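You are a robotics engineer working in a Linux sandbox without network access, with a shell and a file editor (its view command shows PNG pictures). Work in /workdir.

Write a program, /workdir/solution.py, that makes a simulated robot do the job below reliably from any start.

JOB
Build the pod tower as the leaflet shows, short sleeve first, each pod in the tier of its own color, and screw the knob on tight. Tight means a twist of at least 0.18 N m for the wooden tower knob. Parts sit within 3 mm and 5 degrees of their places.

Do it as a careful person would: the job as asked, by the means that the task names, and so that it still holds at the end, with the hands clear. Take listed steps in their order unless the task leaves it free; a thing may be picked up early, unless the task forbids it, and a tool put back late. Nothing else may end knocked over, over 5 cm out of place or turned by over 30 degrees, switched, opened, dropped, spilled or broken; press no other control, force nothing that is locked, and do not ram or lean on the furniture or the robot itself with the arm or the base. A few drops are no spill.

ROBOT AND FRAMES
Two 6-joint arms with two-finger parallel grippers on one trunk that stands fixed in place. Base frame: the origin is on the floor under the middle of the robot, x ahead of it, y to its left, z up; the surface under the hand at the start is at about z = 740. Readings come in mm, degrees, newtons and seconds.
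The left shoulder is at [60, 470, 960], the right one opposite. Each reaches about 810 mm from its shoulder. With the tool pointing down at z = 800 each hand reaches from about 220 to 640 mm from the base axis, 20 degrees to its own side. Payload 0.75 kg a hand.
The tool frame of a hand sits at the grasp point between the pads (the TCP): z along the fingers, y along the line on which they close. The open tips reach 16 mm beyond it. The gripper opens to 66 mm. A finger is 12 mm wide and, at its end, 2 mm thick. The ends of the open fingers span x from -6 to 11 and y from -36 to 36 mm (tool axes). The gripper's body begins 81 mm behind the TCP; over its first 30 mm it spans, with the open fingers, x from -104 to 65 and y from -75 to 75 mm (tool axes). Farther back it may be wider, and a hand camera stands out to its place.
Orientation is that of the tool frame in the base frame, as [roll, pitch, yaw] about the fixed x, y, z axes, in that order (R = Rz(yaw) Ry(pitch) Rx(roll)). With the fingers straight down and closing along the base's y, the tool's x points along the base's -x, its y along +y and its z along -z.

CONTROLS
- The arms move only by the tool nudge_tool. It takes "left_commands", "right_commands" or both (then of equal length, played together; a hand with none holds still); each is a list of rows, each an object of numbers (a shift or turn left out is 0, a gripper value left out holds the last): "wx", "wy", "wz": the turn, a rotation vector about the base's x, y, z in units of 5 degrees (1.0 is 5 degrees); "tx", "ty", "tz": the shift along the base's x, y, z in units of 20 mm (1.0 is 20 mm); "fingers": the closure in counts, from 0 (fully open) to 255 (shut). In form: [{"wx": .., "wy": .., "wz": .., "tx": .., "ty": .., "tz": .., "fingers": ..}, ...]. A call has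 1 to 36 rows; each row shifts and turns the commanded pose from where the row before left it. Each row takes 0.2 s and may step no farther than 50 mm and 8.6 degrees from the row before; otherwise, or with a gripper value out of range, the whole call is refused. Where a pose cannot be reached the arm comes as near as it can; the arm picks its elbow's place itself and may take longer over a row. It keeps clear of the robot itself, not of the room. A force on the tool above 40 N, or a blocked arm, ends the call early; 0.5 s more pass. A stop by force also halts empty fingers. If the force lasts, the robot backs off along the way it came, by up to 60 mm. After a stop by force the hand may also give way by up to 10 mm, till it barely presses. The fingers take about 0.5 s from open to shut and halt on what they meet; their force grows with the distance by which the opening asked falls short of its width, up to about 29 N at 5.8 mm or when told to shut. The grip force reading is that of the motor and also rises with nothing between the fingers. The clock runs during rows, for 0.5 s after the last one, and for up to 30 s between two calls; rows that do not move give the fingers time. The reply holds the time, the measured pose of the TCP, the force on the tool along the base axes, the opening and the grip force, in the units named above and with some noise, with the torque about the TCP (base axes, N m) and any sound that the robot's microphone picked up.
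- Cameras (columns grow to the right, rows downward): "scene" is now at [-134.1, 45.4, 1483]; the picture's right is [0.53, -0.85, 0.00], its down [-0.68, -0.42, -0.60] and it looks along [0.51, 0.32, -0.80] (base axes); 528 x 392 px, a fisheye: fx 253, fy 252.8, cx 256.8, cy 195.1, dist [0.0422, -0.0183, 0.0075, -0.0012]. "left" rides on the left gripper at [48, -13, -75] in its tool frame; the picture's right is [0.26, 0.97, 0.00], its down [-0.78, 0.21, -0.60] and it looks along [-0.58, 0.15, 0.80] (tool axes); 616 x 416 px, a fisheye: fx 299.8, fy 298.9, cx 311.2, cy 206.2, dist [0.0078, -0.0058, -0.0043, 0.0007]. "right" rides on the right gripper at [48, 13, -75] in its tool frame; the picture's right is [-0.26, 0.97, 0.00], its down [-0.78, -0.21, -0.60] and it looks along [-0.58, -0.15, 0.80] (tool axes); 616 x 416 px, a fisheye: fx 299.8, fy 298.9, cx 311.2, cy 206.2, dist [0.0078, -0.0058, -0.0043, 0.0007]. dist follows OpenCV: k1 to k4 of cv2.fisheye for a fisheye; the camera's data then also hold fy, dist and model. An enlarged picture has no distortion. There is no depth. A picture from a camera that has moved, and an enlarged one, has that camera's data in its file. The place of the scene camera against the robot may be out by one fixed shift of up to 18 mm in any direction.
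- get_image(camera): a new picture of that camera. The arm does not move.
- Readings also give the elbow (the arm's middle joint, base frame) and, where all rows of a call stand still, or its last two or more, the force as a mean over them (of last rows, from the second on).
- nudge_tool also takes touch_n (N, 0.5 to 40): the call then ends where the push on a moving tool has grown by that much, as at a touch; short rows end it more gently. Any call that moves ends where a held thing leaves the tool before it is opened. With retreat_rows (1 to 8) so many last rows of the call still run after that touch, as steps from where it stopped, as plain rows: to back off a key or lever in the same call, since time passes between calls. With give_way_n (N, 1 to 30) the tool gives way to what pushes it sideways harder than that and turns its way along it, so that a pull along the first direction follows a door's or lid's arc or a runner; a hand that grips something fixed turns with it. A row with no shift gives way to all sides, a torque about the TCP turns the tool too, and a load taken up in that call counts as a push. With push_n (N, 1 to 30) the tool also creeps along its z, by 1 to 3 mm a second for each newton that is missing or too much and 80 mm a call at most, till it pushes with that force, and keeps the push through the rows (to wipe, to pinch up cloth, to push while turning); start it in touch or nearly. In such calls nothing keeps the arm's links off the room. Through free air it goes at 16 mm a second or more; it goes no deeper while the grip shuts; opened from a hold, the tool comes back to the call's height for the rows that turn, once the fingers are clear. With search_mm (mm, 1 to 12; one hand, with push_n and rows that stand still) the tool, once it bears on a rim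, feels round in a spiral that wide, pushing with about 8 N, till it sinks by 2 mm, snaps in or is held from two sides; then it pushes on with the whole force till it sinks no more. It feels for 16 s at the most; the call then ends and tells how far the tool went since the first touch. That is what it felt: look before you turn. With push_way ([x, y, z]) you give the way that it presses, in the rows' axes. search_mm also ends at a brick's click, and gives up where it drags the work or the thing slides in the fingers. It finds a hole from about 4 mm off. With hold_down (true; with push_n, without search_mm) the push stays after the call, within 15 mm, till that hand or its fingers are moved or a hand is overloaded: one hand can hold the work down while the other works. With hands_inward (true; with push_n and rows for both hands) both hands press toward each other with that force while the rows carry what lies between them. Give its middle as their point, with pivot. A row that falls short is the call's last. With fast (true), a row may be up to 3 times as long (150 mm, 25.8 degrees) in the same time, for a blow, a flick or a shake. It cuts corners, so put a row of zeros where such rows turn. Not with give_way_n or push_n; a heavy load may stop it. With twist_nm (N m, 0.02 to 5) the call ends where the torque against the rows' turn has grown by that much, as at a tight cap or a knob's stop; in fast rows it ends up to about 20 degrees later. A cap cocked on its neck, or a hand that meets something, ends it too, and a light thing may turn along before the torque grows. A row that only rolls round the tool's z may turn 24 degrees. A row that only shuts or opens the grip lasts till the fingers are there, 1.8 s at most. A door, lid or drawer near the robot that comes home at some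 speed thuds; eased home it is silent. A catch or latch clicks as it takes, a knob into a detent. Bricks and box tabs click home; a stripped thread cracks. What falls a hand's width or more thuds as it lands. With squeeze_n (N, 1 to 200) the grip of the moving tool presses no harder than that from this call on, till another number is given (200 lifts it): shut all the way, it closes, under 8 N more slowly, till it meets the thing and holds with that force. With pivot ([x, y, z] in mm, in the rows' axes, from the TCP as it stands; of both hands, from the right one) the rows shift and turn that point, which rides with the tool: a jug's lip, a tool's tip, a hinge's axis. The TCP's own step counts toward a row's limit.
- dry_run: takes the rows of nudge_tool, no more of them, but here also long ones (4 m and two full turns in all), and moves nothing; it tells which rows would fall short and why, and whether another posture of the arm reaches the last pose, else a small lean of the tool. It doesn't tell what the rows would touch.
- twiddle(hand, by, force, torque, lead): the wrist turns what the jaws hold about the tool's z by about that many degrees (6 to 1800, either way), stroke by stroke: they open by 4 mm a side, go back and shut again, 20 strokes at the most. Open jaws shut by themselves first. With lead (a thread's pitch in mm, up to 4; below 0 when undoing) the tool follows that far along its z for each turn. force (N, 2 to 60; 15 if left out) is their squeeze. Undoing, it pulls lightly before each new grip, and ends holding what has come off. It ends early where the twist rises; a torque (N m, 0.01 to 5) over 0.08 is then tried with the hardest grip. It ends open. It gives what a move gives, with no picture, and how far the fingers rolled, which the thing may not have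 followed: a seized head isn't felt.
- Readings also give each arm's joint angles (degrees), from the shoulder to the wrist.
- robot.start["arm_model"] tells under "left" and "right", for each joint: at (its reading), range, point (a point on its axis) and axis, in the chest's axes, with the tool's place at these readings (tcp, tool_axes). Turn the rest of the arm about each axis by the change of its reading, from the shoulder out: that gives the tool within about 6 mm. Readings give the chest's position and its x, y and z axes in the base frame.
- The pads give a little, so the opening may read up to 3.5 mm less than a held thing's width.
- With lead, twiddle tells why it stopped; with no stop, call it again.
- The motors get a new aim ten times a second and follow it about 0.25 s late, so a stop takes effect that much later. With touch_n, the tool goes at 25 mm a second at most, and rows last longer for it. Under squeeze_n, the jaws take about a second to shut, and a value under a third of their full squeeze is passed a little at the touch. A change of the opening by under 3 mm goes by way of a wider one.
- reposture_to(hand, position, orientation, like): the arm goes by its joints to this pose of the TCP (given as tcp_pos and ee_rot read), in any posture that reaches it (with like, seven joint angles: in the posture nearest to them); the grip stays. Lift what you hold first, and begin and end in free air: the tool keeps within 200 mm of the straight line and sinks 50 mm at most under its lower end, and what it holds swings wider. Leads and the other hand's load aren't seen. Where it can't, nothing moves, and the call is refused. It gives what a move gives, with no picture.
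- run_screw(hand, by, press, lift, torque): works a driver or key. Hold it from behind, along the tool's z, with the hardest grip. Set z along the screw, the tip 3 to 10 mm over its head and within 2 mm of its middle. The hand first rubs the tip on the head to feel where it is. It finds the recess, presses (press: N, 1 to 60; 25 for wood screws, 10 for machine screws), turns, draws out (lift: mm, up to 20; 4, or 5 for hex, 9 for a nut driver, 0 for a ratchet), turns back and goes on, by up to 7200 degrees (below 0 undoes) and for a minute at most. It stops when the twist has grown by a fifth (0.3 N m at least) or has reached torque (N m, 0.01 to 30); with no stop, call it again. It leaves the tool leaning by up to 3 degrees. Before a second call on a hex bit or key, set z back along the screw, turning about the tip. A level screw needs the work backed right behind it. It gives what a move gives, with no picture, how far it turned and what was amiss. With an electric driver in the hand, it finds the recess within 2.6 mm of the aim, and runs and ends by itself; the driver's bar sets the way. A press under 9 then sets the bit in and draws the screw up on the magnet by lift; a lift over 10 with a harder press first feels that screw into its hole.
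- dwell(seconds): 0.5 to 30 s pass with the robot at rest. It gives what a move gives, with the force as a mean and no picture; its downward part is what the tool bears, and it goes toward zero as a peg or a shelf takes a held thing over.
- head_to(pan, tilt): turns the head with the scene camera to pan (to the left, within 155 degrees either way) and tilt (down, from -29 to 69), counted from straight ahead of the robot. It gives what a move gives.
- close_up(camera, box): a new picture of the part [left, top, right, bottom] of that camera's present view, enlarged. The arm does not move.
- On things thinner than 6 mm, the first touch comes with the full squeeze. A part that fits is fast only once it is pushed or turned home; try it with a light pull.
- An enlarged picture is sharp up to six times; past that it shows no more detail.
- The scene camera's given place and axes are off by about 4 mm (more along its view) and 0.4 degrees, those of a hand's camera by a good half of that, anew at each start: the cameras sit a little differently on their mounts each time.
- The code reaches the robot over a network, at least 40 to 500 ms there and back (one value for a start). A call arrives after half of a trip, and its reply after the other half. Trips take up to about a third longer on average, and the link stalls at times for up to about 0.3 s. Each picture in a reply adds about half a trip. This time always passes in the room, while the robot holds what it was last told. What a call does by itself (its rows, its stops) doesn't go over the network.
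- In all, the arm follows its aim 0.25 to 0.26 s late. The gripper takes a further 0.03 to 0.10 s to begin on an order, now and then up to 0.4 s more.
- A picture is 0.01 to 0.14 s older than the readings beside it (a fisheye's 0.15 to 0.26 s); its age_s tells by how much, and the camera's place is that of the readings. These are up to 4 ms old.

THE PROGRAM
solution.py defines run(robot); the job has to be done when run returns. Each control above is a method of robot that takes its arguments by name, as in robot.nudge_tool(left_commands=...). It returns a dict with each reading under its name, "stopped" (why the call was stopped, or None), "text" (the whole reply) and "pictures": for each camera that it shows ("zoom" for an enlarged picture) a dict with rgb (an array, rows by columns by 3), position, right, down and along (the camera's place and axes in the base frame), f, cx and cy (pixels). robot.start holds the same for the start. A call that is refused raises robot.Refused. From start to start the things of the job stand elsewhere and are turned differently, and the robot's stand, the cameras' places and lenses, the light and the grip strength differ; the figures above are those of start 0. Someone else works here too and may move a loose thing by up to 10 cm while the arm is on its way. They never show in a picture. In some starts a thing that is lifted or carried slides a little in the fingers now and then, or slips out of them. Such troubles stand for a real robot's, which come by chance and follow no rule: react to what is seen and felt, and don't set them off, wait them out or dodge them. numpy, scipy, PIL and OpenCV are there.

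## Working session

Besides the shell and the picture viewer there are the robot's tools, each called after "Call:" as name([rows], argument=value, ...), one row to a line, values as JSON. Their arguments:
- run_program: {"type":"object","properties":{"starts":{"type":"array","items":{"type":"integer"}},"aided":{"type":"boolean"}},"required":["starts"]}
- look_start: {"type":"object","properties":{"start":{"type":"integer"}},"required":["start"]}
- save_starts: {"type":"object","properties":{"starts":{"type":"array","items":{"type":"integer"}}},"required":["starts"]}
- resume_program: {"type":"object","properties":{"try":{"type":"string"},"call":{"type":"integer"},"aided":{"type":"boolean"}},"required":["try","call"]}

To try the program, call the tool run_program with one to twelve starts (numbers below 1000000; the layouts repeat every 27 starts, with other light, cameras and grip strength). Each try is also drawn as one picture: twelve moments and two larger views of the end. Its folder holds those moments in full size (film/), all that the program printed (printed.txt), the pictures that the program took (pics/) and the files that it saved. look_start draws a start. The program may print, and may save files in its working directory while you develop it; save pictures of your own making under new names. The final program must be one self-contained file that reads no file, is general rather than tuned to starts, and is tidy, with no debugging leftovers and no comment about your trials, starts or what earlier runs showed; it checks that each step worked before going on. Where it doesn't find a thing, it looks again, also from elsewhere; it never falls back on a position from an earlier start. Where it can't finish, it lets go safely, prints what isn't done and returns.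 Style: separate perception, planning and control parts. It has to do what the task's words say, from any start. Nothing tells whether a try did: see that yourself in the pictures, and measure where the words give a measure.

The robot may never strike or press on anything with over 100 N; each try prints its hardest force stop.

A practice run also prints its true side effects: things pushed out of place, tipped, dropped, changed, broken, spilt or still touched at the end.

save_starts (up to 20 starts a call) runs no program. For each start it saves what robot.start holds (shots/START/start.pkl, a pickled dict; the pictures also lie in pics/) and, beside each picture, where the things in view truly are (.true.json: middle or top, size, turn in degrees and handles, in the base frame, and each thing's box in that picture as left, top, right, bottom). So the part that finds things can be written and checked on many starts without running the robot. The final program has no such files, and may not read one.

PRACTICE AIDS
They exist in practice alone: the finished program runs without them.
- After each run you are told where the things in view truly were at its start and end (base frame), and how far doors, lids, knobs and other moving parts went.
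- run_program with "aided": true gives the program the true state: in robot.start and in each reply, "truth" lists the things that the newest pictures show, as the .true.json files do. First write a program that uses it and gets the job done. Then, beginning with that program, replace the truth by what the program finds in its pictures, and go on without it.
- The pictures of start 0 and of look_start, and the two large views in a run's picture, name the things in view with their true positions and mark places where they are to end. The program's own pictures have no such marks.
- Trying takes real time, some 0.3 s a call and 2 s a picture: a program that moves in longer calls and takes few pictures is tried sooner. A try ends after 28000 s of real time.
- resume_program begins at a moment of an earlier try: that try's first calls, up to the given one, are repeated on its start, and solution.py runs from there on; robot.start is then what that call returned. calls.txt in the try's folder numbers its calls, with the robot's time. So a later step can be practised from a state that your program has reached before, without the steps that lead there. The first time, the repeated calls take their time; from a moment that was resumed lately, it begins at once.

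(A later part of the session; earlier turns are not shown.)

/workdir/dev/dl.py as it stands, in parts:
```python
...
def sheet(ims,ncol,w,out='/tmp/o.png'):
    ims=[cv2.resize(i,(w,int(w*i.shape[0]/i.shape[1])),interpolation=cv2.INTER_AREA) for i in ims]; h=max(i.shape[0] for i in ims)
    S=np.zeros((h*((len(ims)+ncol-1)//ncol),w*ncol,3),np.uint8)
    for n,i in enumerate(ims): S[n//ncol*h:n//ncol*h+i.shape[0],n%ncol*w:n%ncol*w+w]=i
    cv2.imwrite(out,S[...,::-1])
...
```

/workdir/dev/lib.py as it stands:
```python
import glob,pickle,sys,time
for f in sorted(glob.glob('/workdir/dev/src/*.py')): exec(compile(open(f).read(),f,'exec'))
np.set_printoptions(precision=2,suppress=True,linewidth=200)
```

Call:
run_program(starts=[218,219,220,221,222,223])

```text
start 218: the program ran to its end; ended at 1564 s after 648 calls; force stops 0; side effects: none; picture: runs/046_start218/film.png
truly, at the start (base frame, mm): pod tower foot middle [458.0, 23.0, 824.0], turned -146.0 degrees; short spacer sleeve middle [496.0, -113.0, 754.0], turned -164.0 degrees; red tower tier middle [584.0, 225.0, 752.0], turned 5.0 degrees; dark roast pod middle [367.0, 366.0, 762.0], turned -7.0 degrees; dark roast pod middle [316.0, -254.0, 762.0], turned 172.0 degrees; dark roast pod middle [514.0, -409.0, 762.0], turned -95.0 degrees; dark roast pod middle [466.0, 274.0, 762.0], turned -34.0 degrees; long spacer sleeve middle [406.0, 218.0, 767.0], turned -104.0 degrees; green tower tier middle [667.0, -253.0, 752.0], turned 0.0 degrees; decaf pod middle [427.0, -372.0, 762.0], turned -152.0 degrees; decaf pod middle [625.0, 18.0, 762.0], turned -45.0 degrees; decaf pod middle [310.0, 54.0, 762.0], turned 155.0 degrees; decaf pod middle [550.0, -275.0, 762.0], turned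 170.0 degrees; brass ferrule middle [393.0, -111.0, 746.0], turned 57.0 degrees; wooden tower knob middle [596.0, -92.0, 757.0], turned -157.0 degrees
truly, at the end (base frame, mm): pod tower foot middle [391.0, 76.0, 824.0], turned -147.0 degrees; red tower tier middle [390.0, 76.0, 794.0], turned -56.0 degrees; dark roast pod middle [343.0, 86.0, 782.0], turned 162.0 degrees; dark roast pod middle [437.0, 68.0, 782.0], turned 114.0 degrees; dark roast pod middle [381.0, 29.0, 782.0], turned 104.0 degrees; dark roast pod middle [398.0, 123.0, 782.0], turned -1.0 degrees; green tower tier middle [391.0, 76.0, 872.0], turned 31.0 degrees; decaf pod middle [378.0, 29.0, 860.0], turned 12.0 degrees; decaf pod middle [343.0, 88.0, 860.0], turned 46.0 degrees; decaf pod middle [402.0, 122.0, 860.0], turned 123.0 degrees; decaf pod middle [437.0, 64.0, 860.0], turned -161.0 degrees; brass ferrule middle [391.0, 76.0, 890.0], turned -46.0 degrees; wooden tower knob middle [391.0, 76.0, 913.0], turned -46.0 degrees; whole shallot middle [372.0, -501.0, 755.0], turned -20.0 degrees; brown mailer left front ear middle [344.0, -684.0, 741.0], turned to -0.0 degrees (shut 90.0, open 0.0); brown mailer left inner wall middle [443.0, -611.0, 741.0], turned to 0.0 degrees (shut 90.0, open 0.0)
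truly, parts that move: brown mailer left front ear turns from 90 (shut) to 0 (open) degrees: -0 at the start, -0 to -0 on the way, -0 at the end; brown mailer left inner wall turns from 90 (shut) to 0 (open) degrees: 0 at the start, 0 to 0 on the way, 0 at the end
Setback: the green tier slipped out of the fingers.
Setback: the green pod slipped out of the fingers.
The tower is built and the knob is tight, at 0.31 N m.

start 219: the program ran to its end; ended at 1057 s after 495 calls; force stops 0; side effects: none; picture: runs/046_start219/film.png
truly, at the start (base frame, mm): pod tower foot middle [412.0, 56.0, 824.0], turned -83.0 degrees; short spacer sleeve middle [270.0, 112.0, 754.0], turned 174.0 degrees; red tower tier middle [523.0, 223.0, 752.0], turned -82.0 degrees; dark roast pod middle [313.0, 238.0, 762.0], turned -137.0 degrees; dark roast pod middle [355.0, -335.0, 762.0], turned -74.0 degrees; dark roast pod middle [345.0, -258.0, 762.0], turned -45.0 degrees; dark roast pod middle [555.0, 340.0, 762.0], turned 59.0 degrees; long spacer sleeve middle [358.0, -102.0, 767.0], turned -43.0 degrees; green tower tier middle [501.0, -116.0, 752.0], turned -88.0 degrees; decaf pod middle [278.0, -158.0, 762.0], turned -78.0 degrees; decaf pod middle [404.0, 288.0, 762.0], turned -156.0 degrees; decaf pod middle [405.0, 210.0, 762.0], turned -31.0 degrees; decaf pod middle [444.0, -275.0, 762.0], turned 174.0 degrees; brass ferrule middle [280.0, -32.0, 746.0], turned -26.0 degrees; wooden tower knob middle [531.0, -278.0, 757.0], turned 176.0 degrees
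truly, at the end (base frame, mm): pod tower foot middle [417.0, 65.0, 824.0], turned -76.0 degrees; red tower tier middle [417.0, 65.0, 794.0], turned -167.0 degrees; dark roast pod middle [442.0, 106.0, 782.0], turned -84.0 degrees; dark roast pod middle [391.0, 25.0, 782.0], turned 99.0 degrees; dark roast pod middle [458.0, 40.0, 782.0], turned -129.0 degrees; dark roast pod middle [376.0, 91.0, 782.0], turned 168.0 degrees; long spacer sleeve middle [416.0, 65.0, 833.0], turned -132.0 degrees; green tower tier middle [417.0, 65.0, 872.0], turned -76.0 degrees; decaf pod middle [392.0, 24.0, 860.0], turned 147.0 degrees; decaf pod middle [375.0, 90.0, 860.0], turned -171.0 degrees; decaf pod middle [442.0, 106.0, 860.0], turned 12.0 degrees; decaf pod middle [457.0, 41.0, 860.0], turned 99.0 degrees; brass ferrule middle [416.0, 65.0, 890.0], turned 81.0 degrees; wooden tower knob middle [417.0, 65.0, 913.0], turned -151.0 degrees; whole shallot middle [322.0, -451.0, 755.0], turned -20.0 degrees; brown mailer left front ear middle [293.0, -634.0, 741.0], turned to -0.0 degrees (shut 90.0, open 0.0)
truly, parts that move: brown mailer left front ear turns from 90 (shut) to 0 (open) degrees: -0 at the start, -0 to -0 on the way, -0 at the end
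The tower is built and the knob is tight, at 0.27 N m.

start 220: the program ran to its end; ended at 1294 s after 584 calls; force stops 0; side effects: none; picture: runs/046_start220/film.png
truly, at the start (base frame, mm): pod tower foot middle [490.0, -7.0, 824.0], turned -88.0 degrees; short spacer sleeve middle [411.0, -118.0, 754.0], turned 171.0 degrees; red tower tier middle [598.0, 205.0, 752.0], turned 148.0 degrees; dark roast pod middle [539.0, 379.0, 762.0], turned 178.0 degrees; dark roast pod middle [416.0, -283.0, 762.0], turned 88.0 degrees; dark roast pod middle [569.0, -113.0, 762.0], turned -5.0 degrees; dark roast pod middle [332.0, 191.0, 762.0], turned -48.0 degrees; long spacer sleeve middle [315.0, 10.0, 767.0], turned -33.0 degrees; green tower tier middle [547.0, -307.0, 752.0], turned -157.0 degrees; decaf pod middle [330.0, -214.0, 762.0], turned -117.0 degrees; decaf pod middle [443.0, 319.0, 762.0], turned 40.0 degrees; decaf pod middle [608.0, 2.0, 762.0], turned -65.0 degrees; decaf pod middle [397.0, -350.0, 762.0], turned 11.0 degrees; brass ferrule middle [363.0, -48.0, 746.0], turned -102.0 degrees; wooden tower knob middle [455.0, 199.0, 757.0], turned 30.0 degrees; whole shallot middle [372.0, -501.0, 755.0], turned -20.0 degrees
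truly, at the end (base frame, mm): pod tower foot middle [427.0, 88.0, 824.0], turned -86.0 degrees; red tower tier middle [426.0, 88.0, 794.0], turned 92.0 degrees; dark roast pod middle [458.0, 123.0, 782.0], turned -174.0 degrees; dark roast pod middle [393.0, 52.0, 782.0], turned -118.0 degrees; dark roast pod middle [462.0, 55.0, 782.0], turned 12.0 degrees; dark roast pod middle [390.0, 121.0, 782.0], turned 142.0 degrees; long spacer sleeve middle [427.0, 89.0, 833.0], turned -32.0 degrees; green tower tier middle [427.0, 88.0, 872.0], turned 3.0 degrees; decaf pod middle [395.0, 52.0, 860.0], turned 42.0 degrees; decaf pod middle [391.0, 120.0, 860.0], turned 15.0 degrees; decaf pod middle [459.0, 125.0, 860.0], turned -54.0 degrees; decaf pod middle [463.0, 57.0, 860.0], turned -165.0 degrees; brass ferrule middle [427.0, 88.0, 890.0], turned -179.0 degrees; wooden tower knob middle [427.0, 88.0, 913.0], turned 112.0 degrees; whole shallot middle [372.0, -501.0, 755.0], turned -20.0 degrees; brown mailer left front ear middle [344.0, -684.0, 741.0], turned to -0.0 degrees (shut 90.0, open 0.0)
truly, parts that move: brown mailer left front ear turns from 90 (shut) to 0 (open) degrees: -0 at the start, -0 to -0 on the way, -0 at the end
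Setback: could not get the short sleeve over the stud.
Setback: could not lower the pod into its hole.
The tower is built and the knob is tight, at 0.33 N m.

start 221: the program ran to its end; ended at 1336 s after 652 calls; force stops 0; side effects: none; picture: runs/046_start221/film.png
truly, at the start (base frame, mm): pod tower foot middle [571.0, -15.0, 824.0], turned 58.0 degrees; short spacer sleeve middle [453.0, 61.0, 754.0], turned 66.0 degrees; red tower tier middle [546.0, 215.0, 752.0], turned -87.0 degrees; dark roast pod middle [338.0, 140.0, 762.0], turned 161.0 degrees; dark roast pod middle [486.0, -362.0, 762.0], turned -5.0 degrees; dark roast pod middle [397.0, -406.0, 762.0], turned -87.0 degrees; dark roast pod middle [393.0, -55.0, 762.0], turned -149.0 degrees; long spacer sleeve middle [454.0, -92.0, 767.0], turned -149.0 degrees; green tower tier middle [584.0, -225.0, 752.0], turned 63.0 degrees; decaf pod middle [314.0, -222.0, 762.0], turned 10.0 degrees; decaf pod middle [379.0, 386.0, 762.0], turned 123.0 degrees; decaf pod middle [364.0, 272.0, 762.0], turned 113.0 degrees; decaf pod middle [431.0, -172.0, 762.0], turned 27.0 degrees; brass ferrule middle [399.0, -276.0, 746.0], turned 34.0 degrees; wooden tower knob middle [350.0, 32.0, 757.0], turned 88.0 degrees; whole shallot middle [372.0, -501.0, 755.0], turned -20.0 degrees
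truly, at the end (base frame, mm): pod tower foot middle [383.0, 58.0, 824.0], turned 58.0 degrees; red tower tier middle [382.0, 58.0, 794.0], turned -122.0 degrees; dark roast pod middle [429.0, 70.0, 782.0], turned -130.0 degrees; dark roast pod middle [371.0, 105.0, 782.0], turned 95.0 degrees; dark roast pod middle [334.0, 47.0, 782.0], turned 46.0 degrees; dark roast pod middle [392.0, 12.0, 782.0], turned -66.0 degrees; long spacer sleeve middle [382.0, 58.0, 833.0], turned 148.0 degrees; green tower tier middle [383.0, 58.0, 872.0], turned 56.0 degrees; decaf pod middle [431.0, 68.0, 860.0], turned -129.0 degrees; decaf pod middle [373.0, 106.0, 860.0], turned -56.0 degrees; decaf pod middle [336.0, 48.0, 860.0], turned 80.0 degrees; decaf pod middle [393.0, 11.0, 860.0], turned -93.0 degrees; brass ferrule middle [383.0, 58.0, 890.0], turned -132.0 degrees; wooden tower knob middle [383.0, 58.0, 913.0], turned 151.0 degrees; whole shallot middle [372.0, -501.0, 755.0], turned -20.0 degrees; brown mailer left front ear middle [343.0, -684.0, 741.0], turned to -0.0 degrees (shut 90.0, open 0.0)
truly, parts that move: brown mailer left front ear turns from 90 (shut) to 0 (open) degrees: -0 at the start, -0 to -0 on the way, -0 at the end
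Setback: the red pod is no longer where it was.
Setback: could not lower the pod into its hole.
Setback: the ferrule slipped out of the fingers.
Setback: the ferrule slipped out of the fingers.
Setback: could not catch the thread with the knob.
The tower is built and the knob is tight, at 0.33 N m.

start 222: the program ran to its end; ended at 1243 s after 639 calls; force stops 0; side effects: none; picture: runs/046_start222/film.png
truly, at the start (base frame, mm): pod tower foot middle [603.0, 44.0, 824.0], turned -82.0 degrees; short spacer sleeve middle [487.0, 234.0, 754.0], turned 162.0 degrees; red tower tier middle [679.0, 221.0, 752.0], turned -87.0 degrees; dark roast pod middle [414.0, 240.0, 762.0], turned -170.0 degrees; dark roast pod middle [692.0, -77.0, 762.0], turned -144.0 degrees; dark roast pod middle [485.0, -204.0, 762.0], turned 71.0 degrees; dark roast pod middle [460.0, 420.0, 762.0], turned -91.0 degrees; long spacer sleeve middle [562.0, 290.0, 767.0], turned 121.0 degrees; green tower tier middle [685.0, -192.0, 752.0], turned -1.0 degrees; decaf pod middle [470.0, -50.0, 762.0], turned -159.0 degrees; decaf pod middle [620.0, 356.0, 762.0], turned -43.0 degrees; decaf pod middle [522.0, 160.0, 762.0], turned 99.0 degrees; decaf pod middle [490.0, -292.0, 762.0], turned -35.0 degrees; brass ferrule middle [376.0, -75.0, 746.0], turned 113.0 degrees; wooden tower knob middle [393.0, -154.0, 757.0], turned 135.0 degrees
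truly, at the end (base frame, mm): pod tower foot middle [469.0, 139.0, 824.0], turned -81.0 degrees; red tower tier middle [469.0, 139.0, 794.0], turned -173.0 degrees; dark roast pod middle [440.0, 101.0, 782.0], turned 12.0 degrees; dark roast pod middle [507.0, 110.0, 782.0], turned -122.0 degrees; dark roast pod middle [430.0, 169.0, 782.0], turned -174.0 degrees; green tower tier middle [469.0, 139.0, 872.0], turned 99.0 degrees; decaf pod middle [507.0, 111.0, 860.0], turned -164.0 degrees; decaf pod middle [429.0, 168.0, 860.0], turned -70.0 degrees; decaf pod middle [497.0, 179.0, 860.0], turned -17.0 degrees; decaf pod middle [440.0, 101.0, 860.0], turned 106.0 degrees; brass ferrule middle [468.0, 139.0, 890.0], turned 61.0 degrees; wooden tower knob middle [469.0, 139.0, 913.0], turned 160.0 degrees; brown mailer left front ear middle [443.0, -634.0, 741.0], turned to -0.0 degrees (shut 90.0, open 0.0); whole shallot middle [472.0, -450.0, 755.0], turned -20.0 degrees; brown mailer left inner wall middle [543.0, -561.0, 741.0], turned to 0.0 degrees (shut 90.0, open 0.0); brown mailer left wall top middle [543.0, -595.0, 741.0], turned to 0.0 degrees (shut 90.0, open 0.0)
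truly, parts that move: brown mailer left front ear turns from 90 (shut) to 0 (open) degrees: -0 at the start, -0 to -0 on the way, -0 at the end; brown mailer left inner wall turns from 90 (shut) to 0 (open) degrees: 0 at the start, 0 to 0 on the way, 0 at the end; brown mailer left wall top turns from 90 (shut) to 0 (open) degrees: 0 at the start, 0 to 0 on the way, 0 at the end
Setback: the knob is no longer where it was.
Setback: could not line up the knob.
The tower is built and the knob is tight, at 0.28 N m.

start 223: the program ran to its end; ended at 1243 s after 575 calls; force stops 0; side effects: none; picture: runs/046_start223/film.png
truly, at the start (base frame, mm): pod tower foot middle [460.0, -7.0, 824.0], turned -85.0 degrees; short spacer sleeve middle [313.0, -242.0, 754.0], turned 152.0 degrees; red tower tier middle [443.0, 187.0, 752.0], turned -65.0 degrees; dark roast pod middle [338.0, -121.0, 762.0], turned 81.0 degrees; dark roast pod middle [335.0, -320.0, 762.0], turned -124.0 degrees; dark roast pod middle [550.0, -147.0, 762.0], turned 86.0 degrees; dark roast pod middle [445.0, 399.0, 762.0], turned 21.0 degrees; long spacer sleeve middle [270.0, 284.0, 767.0], turned -24.0 degrees; green tower tier middle [452.0, -346.0, 752.0], turned 8.0 degrees; decaf pod middle [300.0, 37.0, 762.0], turned -80.0 degrees; decaf pod middle [498.0, 325.0, 762.0], turned -88.0 degrees; decaf pod middle [342.0, 326.0, 762.0], turned 2.0 degrees; decaf pod middle [458.0, -145.0, 762.0], turned -174.0 degrees; brass ferrule middle [279.0, 171.0, 746.0], turned 164.0 degrees; wooden tower knob middle [579.0, 49.0, 757.0], turned 33.0 degrees
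truly, at the end (base frame, mm): pod tower foot middle [303.0, -2.0, 824.0], turned -82.0 degrees; red tower tier middle [303.0, -2.0, 794.0], turned -84.0 degrees; dark roast pod middle [340.0, -33.0, 782.0], turned 50.0 degrees; dark roast pod middle [273.0, -40.0, 782.0], turned 78.0 degrees; dark roast pod middle [265.0, 27.0, 782.0], turned 77.0 degrees; dark roast pod middle [334.0, 35.0, 782.0], turned 112.0 degrees; green tower tier middle [303.0, -3.0, 872.0], turned 98.0 degrees; decaf pod middle [264.0, 26.0, 860.0], turned -11.0 degrees; decaf pod middle [331.0, 35.0, 860.0], turned -160.0 degrees; decaf pod middle [342.0, -33.0, 860.0], turned -169.0 degrees; decaf pod middle [274.0, -42.0, 860.0], turned -150.0 degrees; brass ferrule middle [304.0, -3.0, 890.0], turned 22.0 degrees; wooden tower knob middle [303.0, -2.0, 913.0], turned -99.0 degrees; whole shallot middle [322.0, -501.0, 755.0], turned -20.0 degrees; brown mailer left inner wall middle [393.0, -611.0, 741.0], turned to 0.0 degrees (shut 90.0, open 0.0); brown mailer left front ear middle [294.0, -684.0, 741.0], turned to -0.0 degrees (shut 90.0, open 0.0)
truly, parts that move: brown mailer left inner wall turns from 90 (shut) to 0 (open) degrees: 0 at the start, 0 to 0 on the way, 0 at the end; brown mailer left front ear turns from 90 (shut) to 0 (open) degrees: -0 at the start, -0 to -0 on the way, -0 at the end
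Setback: the knob is no longer where it was.
Setback: could not seat the knob as it now lies in the fingers.
The tower is built and the knob is tight, at 0.29 N m.
```

```bash
cd /workdir; cmp solution.py /tmp/solution_046.py && echo same; wc -l solution.py
```

```text
same
2572 solution.py
```

Call:
run_program(starts=[224,225,226,227,228,229], aided=false)

```text
start 224: the program ran to its end; ended at 1397 s after 616 calls; force stops 0; side effects: none; picture: runs/047_start224/film.png
truly, at the start (base frame, mm): pod tower foot middle [521.0, 38.0, 824.0], turned 81.0 degrees; short spacer sleeve middle [393.0, 86.0, 754.0], turned -103.0 degrees; red tower tier middle [573.0, 213.0, 752.0], turned 152.0 degrees; dark roast pod middle [296.0, 200.0, 762.0], turned 177.0 degrees; dark roast pod middle [338.0, -298.0, 762.0], turned 102.0 degrees; dark roast pod middle [355.0, -21.0, 762.0], turned -82.0 degrees; dark roast pod middle [532.0, 359.0, 762.0], turned -18.0 degrees; long spacer sleeve middle [362.0, 384.0, 767.0], turned 10.0 degrees; green tower tier middle [575.0, -172.0, 752.0], turned -87.0 degrees; decaf pod middle [459.0, -133.0, 762.0], turned -1.0 degrees; decaf pod middle [334.0, 116.0, 762.0], turned -24.0 degrees; decaf pod middle [428.0, 280.0, 762.0], turned -133.0 degrees; decaf pod middle [530.0, -361.0, 762.0], turned 174.0 degrees; brass ferrule middle [297.0, -234.0, 746.0], turned 30.0 degrees; wooden tower knob middle [450.0, 187.0, 757.0], turned 142.0 degrees
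truly, at the end (base frame, mm): pod tower foot middle [362.0, 75.0, 824.0], turned 77.0 degrees; red tower tier middle [362.0, 74.0, 794.0], turned 77.0 degrees; dark roast pod middle [388.0, 34.0, 782.0], turned 15.0 degrees; dark roast pod middle [321.0, 50.0, 782.0], turned -137.0 degrees; dark roast pod middle [337.0, 116.0, 782.0], turned -107.0 degrees; green tower tier middle [361.0, 74.0, 872.0], turned -104.0 degrees; decaf pod middle [386.0, 33.0, 860.0], turned 120.0 degrees; decaf pod middle [320.0, 49.0, 860.0], turned -53.0 degrees; decaf pod middle [336.0, 116.0, 860.0], turned -163.0 degrees; decaf pod middle [403.0, 100.0, 860.0], turned -33.0 degrees; brass ferrule middle [362.0, 75.0, 890.0], turned -75.0 degrees; wooden tower knob middle [362.0, 75.0, 913.0], turned 55.0 degrees; whole shallot middle [372.0, -501.0, 755.0], turned -20.0 degrees; brown mailer left front ear middle [343.0, -684.0, 741.0], turned to -0.0 degrees (shut 90.0, open 0.0); brown mailer left inner wall middle [443.0, -611.0, 741.0], turned to 0.0 degrees (shut 90.0, open 0.0); brown mailer left wall top middle [443.0, -645.0, 741.0], turned to 0.0 degrees (shut 90.0, open 0.0)
truly, parts that move: brown mailer left front ear turns from 90 (shut) to 0 (open) degrees: -0 at the start, -0 to -0 on the way, -0 at the end; brown mailer left inner wall turns from 90 (shut) to 0 (open) degrees: 0 at the start, 0 to 0 on the way, 0 at the end; brown mailer left wall top turns from 90 (shut) to 0 (open) degrees: 0 at the start, 0 to 0 on the way, 0 at the end
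Setback: the knob is no longer where it was.
The tower is built and the knob is tight, at 0.30 N m.

start 225: the program ran to its end; ended at 1222 s after 553 calls; force stops 0; side effects: none; picture: runs/047_start225/film.png
truly, at the start (base frame, mm): pod tower foot middle [553.0, 70.0, 824.0], turned -163.0 degrees; short spacer sleeve middle [434.0, 162.0, 754.0], turned -49.0 degrees; red tower tier middle [587.0, 251.0, 752.0], turned 64.0 degrees; dark roast pod middle [443.0, 272.0, 762.0], turned -100.0 degrees; dark roast pod middle [446.0, -371.0, 762.0], turned -83.0 degrees; dark roast pod middle [281.0, -80.0, 762.0], turned 173.0 degrees; dark roast pod middle [525.0, 377.0, 762.0], turned -82.0 degrees; long spacer sleeve middle [356.0, 16.0, 767.0], turned -120.0 degrees; green tower tier middle [556.0, -141.0, 752.0], turned -104.0 degrees; decaf pod middle [362.0, -57.0, 762.0], turned -145.0 degrees; decaf pod middle [391.0, 354.0, 762.0], turned -62.0 degrees; decaf pod middle [318.0, 142.0, 762.0], turned 157.0 degrees; decaf pod middle [489.0, -265.0, 762.0], turned 43.0 degrees; brass ferrule middle [324.0, -199.0, 746.0], turned 140.0 degrees; wooden tower knob middle [439.0, -109.0, 757.0], turned 58.0 degrees; whole shallot middle [372.0, -451.0, 755.0], turned -20.0 degrees
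truly, at the end (base frame, mm): pod tower foot middle [367.0, 42.0, 824.0], turned -163.0 degrees; red tower tier middle [368.0, 42.0, 794.0], turned 16.0 degrees; dark roast pod middle [390.0, 84.0, 782.0], turned 21.0 degrees; dark roast pod middle [409.0, 20.0, 782.0], turned 128.0 degrees; dark roast pod middle [344.0, 0.0, 782.0], turned 130.0 degrees; dark roast pod middle [326.0, 65.0, 782.0], turned 159.0 degrees; long spacer sleeve middle [367.0, 42.0, 833.0], turned 70.0 degrees; green tower tier middle [367.0, 42.0, 872.0], turned -164.0 degrees; decaf pod middle [390.0, 85.0, 860.0], turned 21.0 degrees; decaf pod middle [324.0, 66.0, 860.0], turned -75.0 degrees; decaf pod middle [409.0, 18.0, 860.0], turned -143.0 degrees; decaf pod middle [343.0, 0.0, 860.0], turned -151.0 degrees; brass ferrule middle [367.0, 42.0, 890.0], turned 43.0 degrees; wooden tower knob middle [367.0, 42.0, 913.0], turned 4.0 degrees; whole shallot middle [372.0, -451.0, 755.0], turned -20.0 degrees; brown mailer left front ear middle [343.0, -634.0, 741.0], turned to -0.0 degrees (shut 90.0, open 0.0)
truly, parts that move: brown mailer left front ear turns from 90 (shut) to 0 (open) degrees: -0 at the start, -0 to -0 on the way, -0 at the end
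The tower is built and the knob is tight, at 0.32 N m.

start 226: the program ran to its end; ended at 1145 s after 545 calls; force stops 0; side effects: none; picture: runs/047_start226/film.png
truly, at the start (base frame, mm): pod tower foot middle [548.0, 72.0, 824.0], turned 160.0 degrees; short spacer sleeve middle [312.0, 1.0, 754.0], turned -94.0 degrees; red tower tier middle [586.0, 353.0, 752.0], turned 65.0 degrees; dark roast pod middle [414.0, 232.0, 762.0], turned -81.0 degrees; dark roast pod middle [346.0, -162.0, 762.0], turned 60.0 degrees; dark roast pod middle [430.0, -195.0, 762.0], turned 80.0 degrees; dark roast pod middle [444.0, 393.0, 762.0], turned -178.0 degrees; long spacer sleeve middle [439.0, 72.0, 767.0], turned -102.0 degrees; green tower tier middle [575.0, -181.0, 752.0], turned -30.0 degrees; decaf pod middle [396.0, -66.0, 762.0], turned -134.0 degrees; decaf pod middle [338.0, 428.0, 762.0], turned -13.0 degrees; decaf pod middle [314.0, -85.0, 762.0], turned 103.0 degrees; decaf pod middle [461.0, -332.0, 762.0], turned 160.0 degrees; brass ferrule middle [342.0, -340.0, 746.0], turned 158.0 degrees; wooden tower knob middle [557.0, -54.0, 757.0], turned -168.0 degrees
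truly, at the end (base frame, mm): pod tower foot middle [367.0, 85.0, 824.0], turned 161.0 degrees; red tower tier middle [367.0, 85.0, 794.0], turned -20.0 degrees; dark roast pod middle [348.0, 128.0, 782.0], turned 169.0 degrees; dark roast pod middle [323.0, 65.0, 782.0], turned -170.0 degrees; dark roast pod middle [387.0, 41.0, 782.0], turned 30.0 degrees; green tower tier middle [367.0, 86.0, 872.0], turned -20.0 degrees; decaf pod middle [322.0, 65.0, 860.0], turned -122.0 degrees; decaf pod middle [388.0, 42.0, 860.0], turned 177.0 degrees; decaf pod middle [347.0, 128.0, 860.0], turned 97.0 degrees; decaf pod middle [411.0, 107.0, 860.0], turned -69.0 degrees; brass ferrule middle [367.0, 86.0, 890.0], turned -71.0 degrees; wooden tower knob middle [367.0, 85.0, 913.0], turned 61.0 degrees; whole shallot middle [372.0, -451.0, 755.0], turned -20.0 degrees; brown mailer left front ear middle [343.0, -634.0, 741.0], turned to -0.0 degrees (shut 90.0, open 0.0); brown mailer left inner wall middle [443.0, -561.0, 741.0], turned to 0.0 degrees (shut 90.0, open 0.0); brown mailer left wall top middle [443.0, -595.0, 741.0], turned to 0.0 degrees (shut 90.0, open 0.0)
truly, parts that move: brown mailer left front ear turns from 90 (shut) to 0 (open) degrees: -0 at the start, -0 to -0 on the way, -0 at the end; brown mailer left inner wall turns from 90 (shut) to 0 (open) degrees: 0 at the start, 0 to 0 on the way, 0 at the end; brown mailer left wall top turns from 90 (shut) to 0 (open) degrees: 0 at the start, 0 to 0 on the way, 0 at the end
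The tower is built and the knob is tight, at 0.30 N m.

start 227: the program ran to its end; ended at 1272 s after 615 calls; force stops 0; side effects: none; picture: runs/047_start227/film.png
truly, at the start (base frame, mm): pod tower foot middle [583.0, 76.0, 824.0], turned -79.0 degrees; short spacer sleeve middle [356.0, 133.0, 754.0], turned 38.0 degrees; red tower tier middle [599.0, 320.0, 752.0], turned -149.0 degrees; dark roast pod middle [392.0, 243.0, 762.0], turned 90.0 degrees; dark roast pod middle [401.0, -134.0, 762.0], turned 3.0 degrees; dark roast pod middle [507.0, -230.0, 762.0], turned 175.0 degrees; dark roast pod middle [466.0, 362.0, 762.0], turned 136.0 degrees; long spacer sleeve middle [483.0, 189.0, 767.0], turned 51.0 degrees; green tower tier middle [580.0, -80.0, 752.0], turned 91.0 degrees; decaf pod middle [393.0, -246.0, 762.0], turned -82.0 degrees; decaf pod middle [366.0, 327.0, 762.0], turned -12.0 degrees; decaf pod middle [440.0, 109.0, 762.0], turned -73.0 degrees; decaf pod middle [333.0, 60.0, 762.0], turned 140.0 degrees; brass ferrule middle [469.0, -81.0, 746.0], turned 171.0 degrees; wooden tower knob middle [449.0, 13.0, 757.0], turned 27.0 degrees
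truly, at the end (base frame, mm): pod tower foot middle [362.0, 70.0, 824.0], turned -79.0 degrees; red tower tier middle [363.0, 70.0, 794.0], turned -79.0 degrees; dark roast pod middle [324.0, 98.0, 782.0], turned -93.0 degrees; dark roast pod middle [402.0, 43.0, 782.0], turned -76.0 degrees; dark roast pod middle [336.0, 30.0, 782.0], turned 61.0 degrees; dark roast pod middle [389.0, 109.0, 782.0], turned 132.0 degrees; green tower tier middle [362.0, 69.0, 872.0], turned -170.0 degrees; decaf pod middle [390.0, 108.0, 860.0], turned 79.0 degrees; decaf pod middle [322.0, 97.0, 860.0], turned -138.0 degrees; decaf pod middle [333.0, 30.0, 860.0], turned -125.0 degrees; decaf pod middle [400.0, 41.0, 860.0], turned 105.0 degrees; brass ferrule middle [363.0, 70.0, 890.0], turned 151.0 degrees; wooden tower knob middle [362.0, 70.0, 913.0], turned 85.0 degrees; whole shallot middle [372.0, -451.0, 755.0], turned -20.0 degrees; brown mailer left front ear middle [343.0, -634.0, 741.0], turned to -0.0 degrees (shut 90.0, open 0.0); brown mailer left inner wall middle [443.0, -561.0, 741.0], turned to 0.0 degrees (shut 90.0, open 0.0)
truly, parts that move: brown mailer left front ear turns from 90 (shut) to 0 (open) degrees: -0 at the start, -0 to -0 on the way, -0 at the end; brown mailer left inner wall turns from 90 (shut) to 0 (open) degrees: 0 at the start, 0 to 0 on the way, 0 at the end
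Setback: the long sleeve slipped out of the fingers.
The tower is built and the knob is tight, at 0.27 N m.

start 228: the program ran to its end; ended at 1354 s after 581 calls; force stops 0; side effects: none; picture: runs/047_start228/film.png
truly, at the start (base frame, mm): pod tower foot middle [533.0, -74.0, 824.0], turned -164.0 degrees; short spacer sleeve middle [432.0, 65.0, 754.0], turned 44.0 degrees; red tower tier middle [560.0, 150.0, 752.0], turned 1.0 degrees; dark roast pod middle [354.0, 60.0, 762.0], turned 88.0 degrees; dark roast pod middle [290.0, -238.0, 762.0], turned 33.0 degrees; dark roast pod middle [378.0, -254.0, 762.0], turned 38.0 degrees; dark roast pod middle [309.0, 360.0, 762.0], turned -104.0 degrees; long spacer sleeve middle [288.0, 227.0, 767.0], turned -68.0 degrees; green tower tier middle [531.0, -298.0, 752.0], turned -151.0 degrees; decaf pod middle [380.0, -50.0, 762.0], turned 161.0 degrees; decaf pod middle [587.0, 262.0, 762.0], turned -109.0 degrees; decaf pod middle [414.0, 182.0, 762.0], turned 132.0 degrees; decaf pod middle [304.0, -366.0, 762.0], turned -10.0 degrees; brass ferrule middle [280.0, -39.0, 746.0], turned 173.0 degrees; wooden tower knob middle [361.0, -124.0, 757.0], turned -47.0 degrees
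truly, at the end (base frame, mm): pod tower foot middle [385.0, -66.0, 824.0], turned -163.0 degrees; red tower tier middle [385.0, -66.0, 794.0], turned -72.0 degrees; dark roast pod middle [363.0, -109.0, 782.0], turned 44.0 degrees; dark roast pod middle [428.0, -88.0, 782.0], turned -10.0 degrees; dark roast pod middle [343.0, -45.0, 782.0], turned 86.0 degrees; dark roast pod middle [407.0, -25.0, 782.0], turned 68.0 degrees; green tower tier middle [385.0, -66.0, 872.0], turned -73.0 degrees; decaf pod middle [344.0, -44.0, 860.0], turned 162.0 degrees; decaf pod middle [408.0, -25.0, 860.0], turned 177.0 degrees; decaf pod middle [428.0, -90.0, 860.0], turned -16.0 degrees; decaf pod middle [363.0, -108.0, 860.0], turned -134.0 degrees; brass ferrule middle [386.0, -66.0, 890.0], turned -171.0 degrees; wooden tower knob middle [385.0, -66.0, 913.0], turned -172.0 degrees; whole shallot middle [322.0, -501.0, 755.0], turned -20.0 degrees; brown mailer left inner wall middle [393.0, -611.0, 741.0], turned to 0.0 degrees (shut 90.0, open 0.0); brown mailer left front ear middle [293.0, -684.0, 741.0], turned to -0.0 degrees (shut 90.0, open 0.0)
truly, parts that move: brown mailer left inner wall turns from 90 (shut) to 0 (open) degrees: 0 at the start, 0 to 0 on the way, 0 at the end; brown mailer left front ear turns from 90 (shut) to 0 (open) degrees: -0 at the start, -0 to -0 on the way, -0 at the end
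The tower is built and the knob is tight, at 0.28 N m.

start 229: the program ran to its end; ended at 1267 s after 583 calls; force stops 0; side effects: none; picture: runs/047_start229/film.png
truly, at the start (base frame, mm): pod tower foot middle [437.0, 146.0, 824.0], turned 179.0 degrees; short spacer sleeve middle [581.0, 138.0, 754.0], turned 96.0 degrees; red tower tier middle [594.0, 277.0, 752.0], turned 0.0 degrees; dark roast pod middle [434.0, -80.0, 762.0], turned -127.0 degrees; dark roast pod middle [563.0, -199.0, 762.0], turned -150.0 degrees; dark roast pod middle [389.0, -171.0, 762.0], turned -57.0 degrees; dark roast pod middle [312.0, 80.0, 762.0], turned -46.0 degrees; long spacer sleeve middle [363.0, -44.0, 767.0], turned -178.0 degrees; green tower tier middle [580.0, -62.0, 752.0], turned 75.0 degrees; decaf pod middle [312.0, -124.0, 762.0], turned 71.0 degrees; decaf pod middle [378.0, 484.0, 762.0], turned 8.0 degrees; decaf pod middle [453.0, 433.0, 762.0], turned 69.0 degrees; decaf pod middle [523.0, -293.0, 762.0], turned -147.0 degrees; brass ferrule middle [597.0, 81.0, 746.0], turned 130.0 degrees; wooden tower knob middle [464.0, 302.0, 757.0], turned 129.0 degrees; whole shallot middle [372.0, -401.0, 755.0], turned -20.0 degrees
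truly, at the end (base frame, mm): pod tower foot middle [370.0, 72.0, 824.0], turned 179.0 degrees; red tower tier middle [370.0, 72.0, 794.0], turned 88.0 degrees; dark roast pod middle [338.0, 108.0, 782.0], turned -84.0 degrees; dark roast pod middle [403.0, 38.0, 782.0], turned -136.0 degrees; dark roast pod middle [335.0, 40.0, 782.0], turned -150.0 degrees; dark roast pod middle [405.0, 104.0, 782.0], turned 102.0 degrees; green tower tier middle [370.0, 72.0, 872.0], turned 88.0 degrees; decaf pod middle [402.0, 36.0, 860.0], turned -50.0 degrees; decaf pod middle [406.0, 105.0, 860.0], turned -83.0 degrees; decaf pod middle [335.0, 39.0, 860.0], turned -68.0 degrees; decaf pod middle [337.0, 106.0, 860.0], turned 46.0 degrees; brass ferrule middle [370.0, 72.0, 890.0], turned 126.0 degrees; wooden tower knob middle [370.0, 72.0, 913.0], turned -85.0 degrees; brown mailer left front ear middle [343.0, -584.0, 741.0], turned to -0.0 degrees (shut 90.0, open 0.0); whole shallot middle [372.0, -401.0, 755.0], turned -20.0 degrees; brown mailer left wall top middle [443.0, -545.0, 741.0], turned to 0.0 degrees (shut 90.0, open 0.0)
truly, parts that move: brown mailer left front ear turns from 90 (shut) to 0 (open) degrees: -0 at the start, -0 to -0 on the way, -0 at the end; brown mailer left wall top turns from 90 (shut) to 0 (open) degrees: 0 at the start, 0 to 0 on the way, 0 at the end; brown mailer left inner wall turns from 90 (shut) to 0 (open) degrees: 0 at the start, 0 to 0 on the way, 0 at the end
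Setback: the red tier slipped out of the fingers.
Setback: the red pod is no longer where it was.
The tower is built and the knob is tight, at 0.28 N m.
```

```bash
cd /workdir; cat /tmp/chk.py; echo ----; cat /tmp/t1.py; echo ----; cat /tmp/t3.py; ls runs/047_start224 runs/047_start224/film; ls runs/047_start224/pics | tail -20; tail -5 runs/047_start224/printed.txt
```

```text
import sys,glob,os,json,cv2,numpy as np
exec(open('/workdir/dev/dl.py').read())
# for each run: crops of the scene zoom round the tower for the last survey before the green tier, and the last one
def crops(run,xy):
    fs=sorted(glob.glob('/workdir/runs/%s/pics/*_zoom.png'%run),key=lambda f:int(os.path.basename(f).split('_')[0]))
    fs=[f for f in fs if json.load(open(f[:-4]+'.json'))['position'][2]>1400]
    out=[]
    for k in range(0,len(fs)-2,3):
        best=None
        for f in fs[k:k+3]:
            d=json.load(open(f[:-4]+'.json')); v=np.array([xy[0],xy[1],830])-d['position']
            u=np.array([d['cx']+d['f']*v@d['right']/(v@d['along']),d['cy']+d['f']*v@d['down']/(v@d['along'])])
            e=abs(u[0]-cv2.imread(f).shape[1]/2)
            if best is None or e<best[0]: best=(e,f,u,d['f']/(v@d['along']))
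        _,f,u,s=best; im=cv2.imread(f)[...,::-1].copy(); h=int(125*s)
        c=cv2.getRectSubPix(im,(2*h,2*h),tuple(u.tolist())); c=np.clip((c/255.)**0.7*255,0,255).astype(np.uint8)
        out.append((os.path.basename(f),c))
    return out
ims=[]
for run,xy in [('040_start202',(371,80)),('040_start205',(388,84)),('041_start207',(375,79)),('041_start209',(367,73)),('040_start204',(371,-77))]:
    cs=crops(run,xy); 
    def green(c):
        h=c.shape[0]; m=c[h//4:3*h//4,h//4:3*h//4].astype(int); return ((m[...,1]>m[...,0]+15)&(m[...,1]>m[...,2]+4)).mean()
    g=[green(c) for _,c in cs]; k=next((i for i in range(5,len(g)) if min(g[i:])>0.3*max(g[-3:])),len(g)-7)
    for i in (k-2,k-1,len(cs)-2,len(cs)-1): ims.append(label(cv2.resize(cs[i][1],(300,300),interpolation=cv2.INTER_CUBIC),run[-3:]+' '+cs[i][0]))
sheet(ims,4,240)
----
exec(open('/workdir/dev/dl.py').read())
run=sys.argv[1]
calls=[l.split() for l in open('/workdir/runs/%s/calls.txt'%run)]
pc=[c for c in calls if c[3] in('close_up','get_image')]
fs=sorted(glob.glob('/workdir/runs/%s/pics/*.png'%run),key=lambda f:int(os.path.basename(f).split('_')[0]))[3:]
print(len(pc),len(fs))
for c,f in zip(pc,fs):
    d=json.load(open(f[:-4]+'.json'))
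    if float(sys.argv[2])<float(c[1])<float(sys.argv[3]): print(c[0],c[1],os.path.basename(f),np.round(d['position']))
----
exec(open('/workdir/dev/dl.py').read())
run=sys.argv[1]; ims=[]
for n in sys.argv[2].split(','):
    f=glob.glob('/workdir/runs/%s/pics/%03d_*.png'%(run,int(n)))[0]; im=cv2.imread(f)[...,::-1]; ims.append(label(np.clip((im/255.)**0.7*255,0,255).astype(np.uint8),n))
sheet(ims,int(sys.argv[3]),int(sys.argv[4]))
runs/047_start224:
calls.txt
film
film.png
pics
printed.txt
solution.py

runs/047_start224/film:
00_0s.png
01_51s.png
02_107s.png
03_168s.png
04_243s.png
05_343s.png
06_433s.png
07_599s.png
08_831s.png
09_1038s.png
10_1215s.png
11_1397s.png
589_zoom.json
589_zoom.png
594_left.json
594_left.png
605_left.json
605_left.png
614_left.json
614_left.png
624_left.json
624_left.png
639_left.json
639_left.png
648_left.json
648_left.png
668_zoom.json
668_zoom.png
669_zoom.json
669_zoom.png
670_zoom.json
670_zoom.png
Setback: the knob is no longer where it was.
The tower is built and the knob is tight, at 0.30 N m.
```

View /workdir/runs/047_start224/film.png

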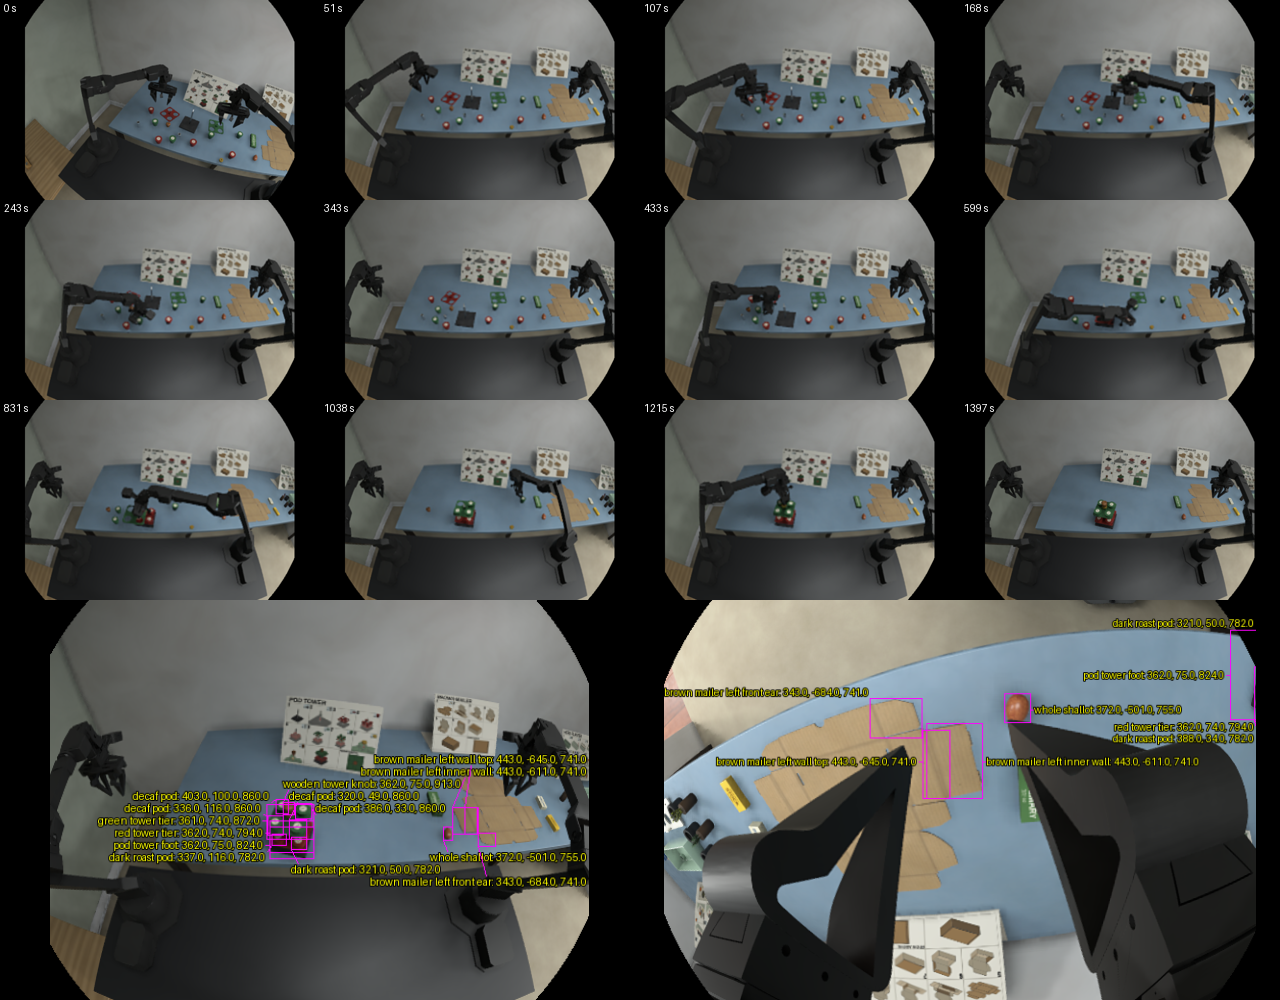

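```bash
cd /workdir; ls runs | grep -E '^04[67]'; python - <<'E'
s=open('/tmp/chk.py').read()
s=s.replace("[('040_start202',(371,80)),('040_start205',(388,84)),('041_start207',(375,79)),('041_start209',(367,73)),('040_start204',(371,-77))]","[('047_start224',(362,75)),('047_start226',(367,85)),('046_start222',(370,78))]")
s=s.replace("for i in (k-2,k-1,len(cs)-2,len(cs)-1)","for i in (k-3,k-2,k-1,len(cs)-1)").replace("sheet(ims,4,240)","sheet(ims,4,300)")
open('/tmp/chk2.py','w').write(s)
E
python /tmp/chk2.py; cat dev/dl.py | head -40
```

```text
046_start218
046_start219
046_start220
046_start221
046_start222
046_start223
047_start224
047_start225
047_start226
047_start227
047_start228
047_start229
exec(open('/workdir/dev/lib.py').read())
exec(open('/workdir/dev/dbg.py').read().split("RESUME=None")[0])
def ld(f): return unplain(pickle.load(open(f,'rb')))
def over(view,sets,k=2,crop=None):
    im=cv2.resize(np.clip((view.camera.rgb/255.)**0.7*255,0,255).astype(np.uint8),None,fx=k,fy=k,interpolation=cv2.INTER_CUBIC)
    allp=[]
    for parts,col in sets:
        px=view.edges(parts)[1]; allp.append(px)
        for u in px: cv2.circle(im,tuple((((u+0.5)*k-0.5)*16).astype(int).tolist()),18,col,-1,cv2.LINE_AA,4)
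    if crop:
        px=np.concatenate(allp)*k; c=(px.min(0)+px.max(0))/2; h=int(np.ptp(px,axis=0).max()/2+crop)
        im=cv2.getRectSubPix(im,(2*h,2*h),tuple(c.tolist()))
    return im
def sheet(ims,ncol,w,out='/tmp/o.png'):
    ims=[cv2.resize(i,(w,int(w*i.shape[0]/i.shape[1])),interpolation=cv2.INTER_AREA) for i in ims]; h=max(i.shape[0] for i in ims)
    S=np.zeros((h*((len(ims)+ncol-1)//ncol),w*ncol,3),np.uint8)
    for n,i in enumerate(ims): S[n//ncol*h:n//ncol*h+i.shape[0],n%ncol*w:n%ncol*w+w]=i
    cv2.imwrite(out,S[...,::-1])
def label(im,t):
    s=im.shape[1]/400; cv2.putText(im,t,(5,int(18*s)),0,0.55*s,(255,255,0),max(1,int(s)),cv2.LINE_AA); return im
import json,gzip,os
def pic(f):
    d=json.load(open(f[:-4]+'.json')); d['rgb']=cv2.imread(f)[...,::-1].copy(); return d
def state(run,n):
    st=unplain(pickle.loads(gzip.open('/workdir/runs/%s/state_%04d.pkl.gz'%(run,n)).read()))
    st['world']=World(np.unpackbits(st['table'])[:np.prod(st['shape'])].reshape(st['shape'])>0,st['clutter'].astype(np.float32)*20,st.get('strangers',st['clutter']>0),[Part(*p) for p in st['tower']],[Part(*p) for p in st['loose']])
    ms={}
    for h in HANDS: ms[h]=ArmModel(h); ms[h].__dict__.update(st['models'][h])
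    st['models']=ms
    return st
def states(run): return sorted(int(f[-11:-7]) for f in glob.glob('/workdir/runs/%s/state_*'%run))
def scene_at(run,n):
    """the mosaic of the survey that ended with state n"""
    fs=sorted(glob.glob('/workdir/runs/%s/pics/*_zoom.png'%run),key=lambda f:int(os.path.basename(f).split('_')[0]))
    fs=[f for f in fs if json.load(open(f[:-4]+'.json'))['position'][2]>1400]
    k=states(run).index(n)+1; whole=sorted(glob.glob('/workdir/runs/%s/pics/*_scene.png'%run))[1]
    c=state(run,n)['corr']; cams=[Camera(pic(f)) for f in [whole]+fs[3*k:3*k+3]]
    return View(mosaic([t.at(c@t.told) for t in cams]))
def plot_world(w,out='/tmp/o.png',marks=()):
    im=np.where(w.table[...,None],np.uint8([110,130,150]),np.uint8([40,40,40])); im=np.where((w.clutter>0)[...,None],np.uint8([200,200,200]),im)
```

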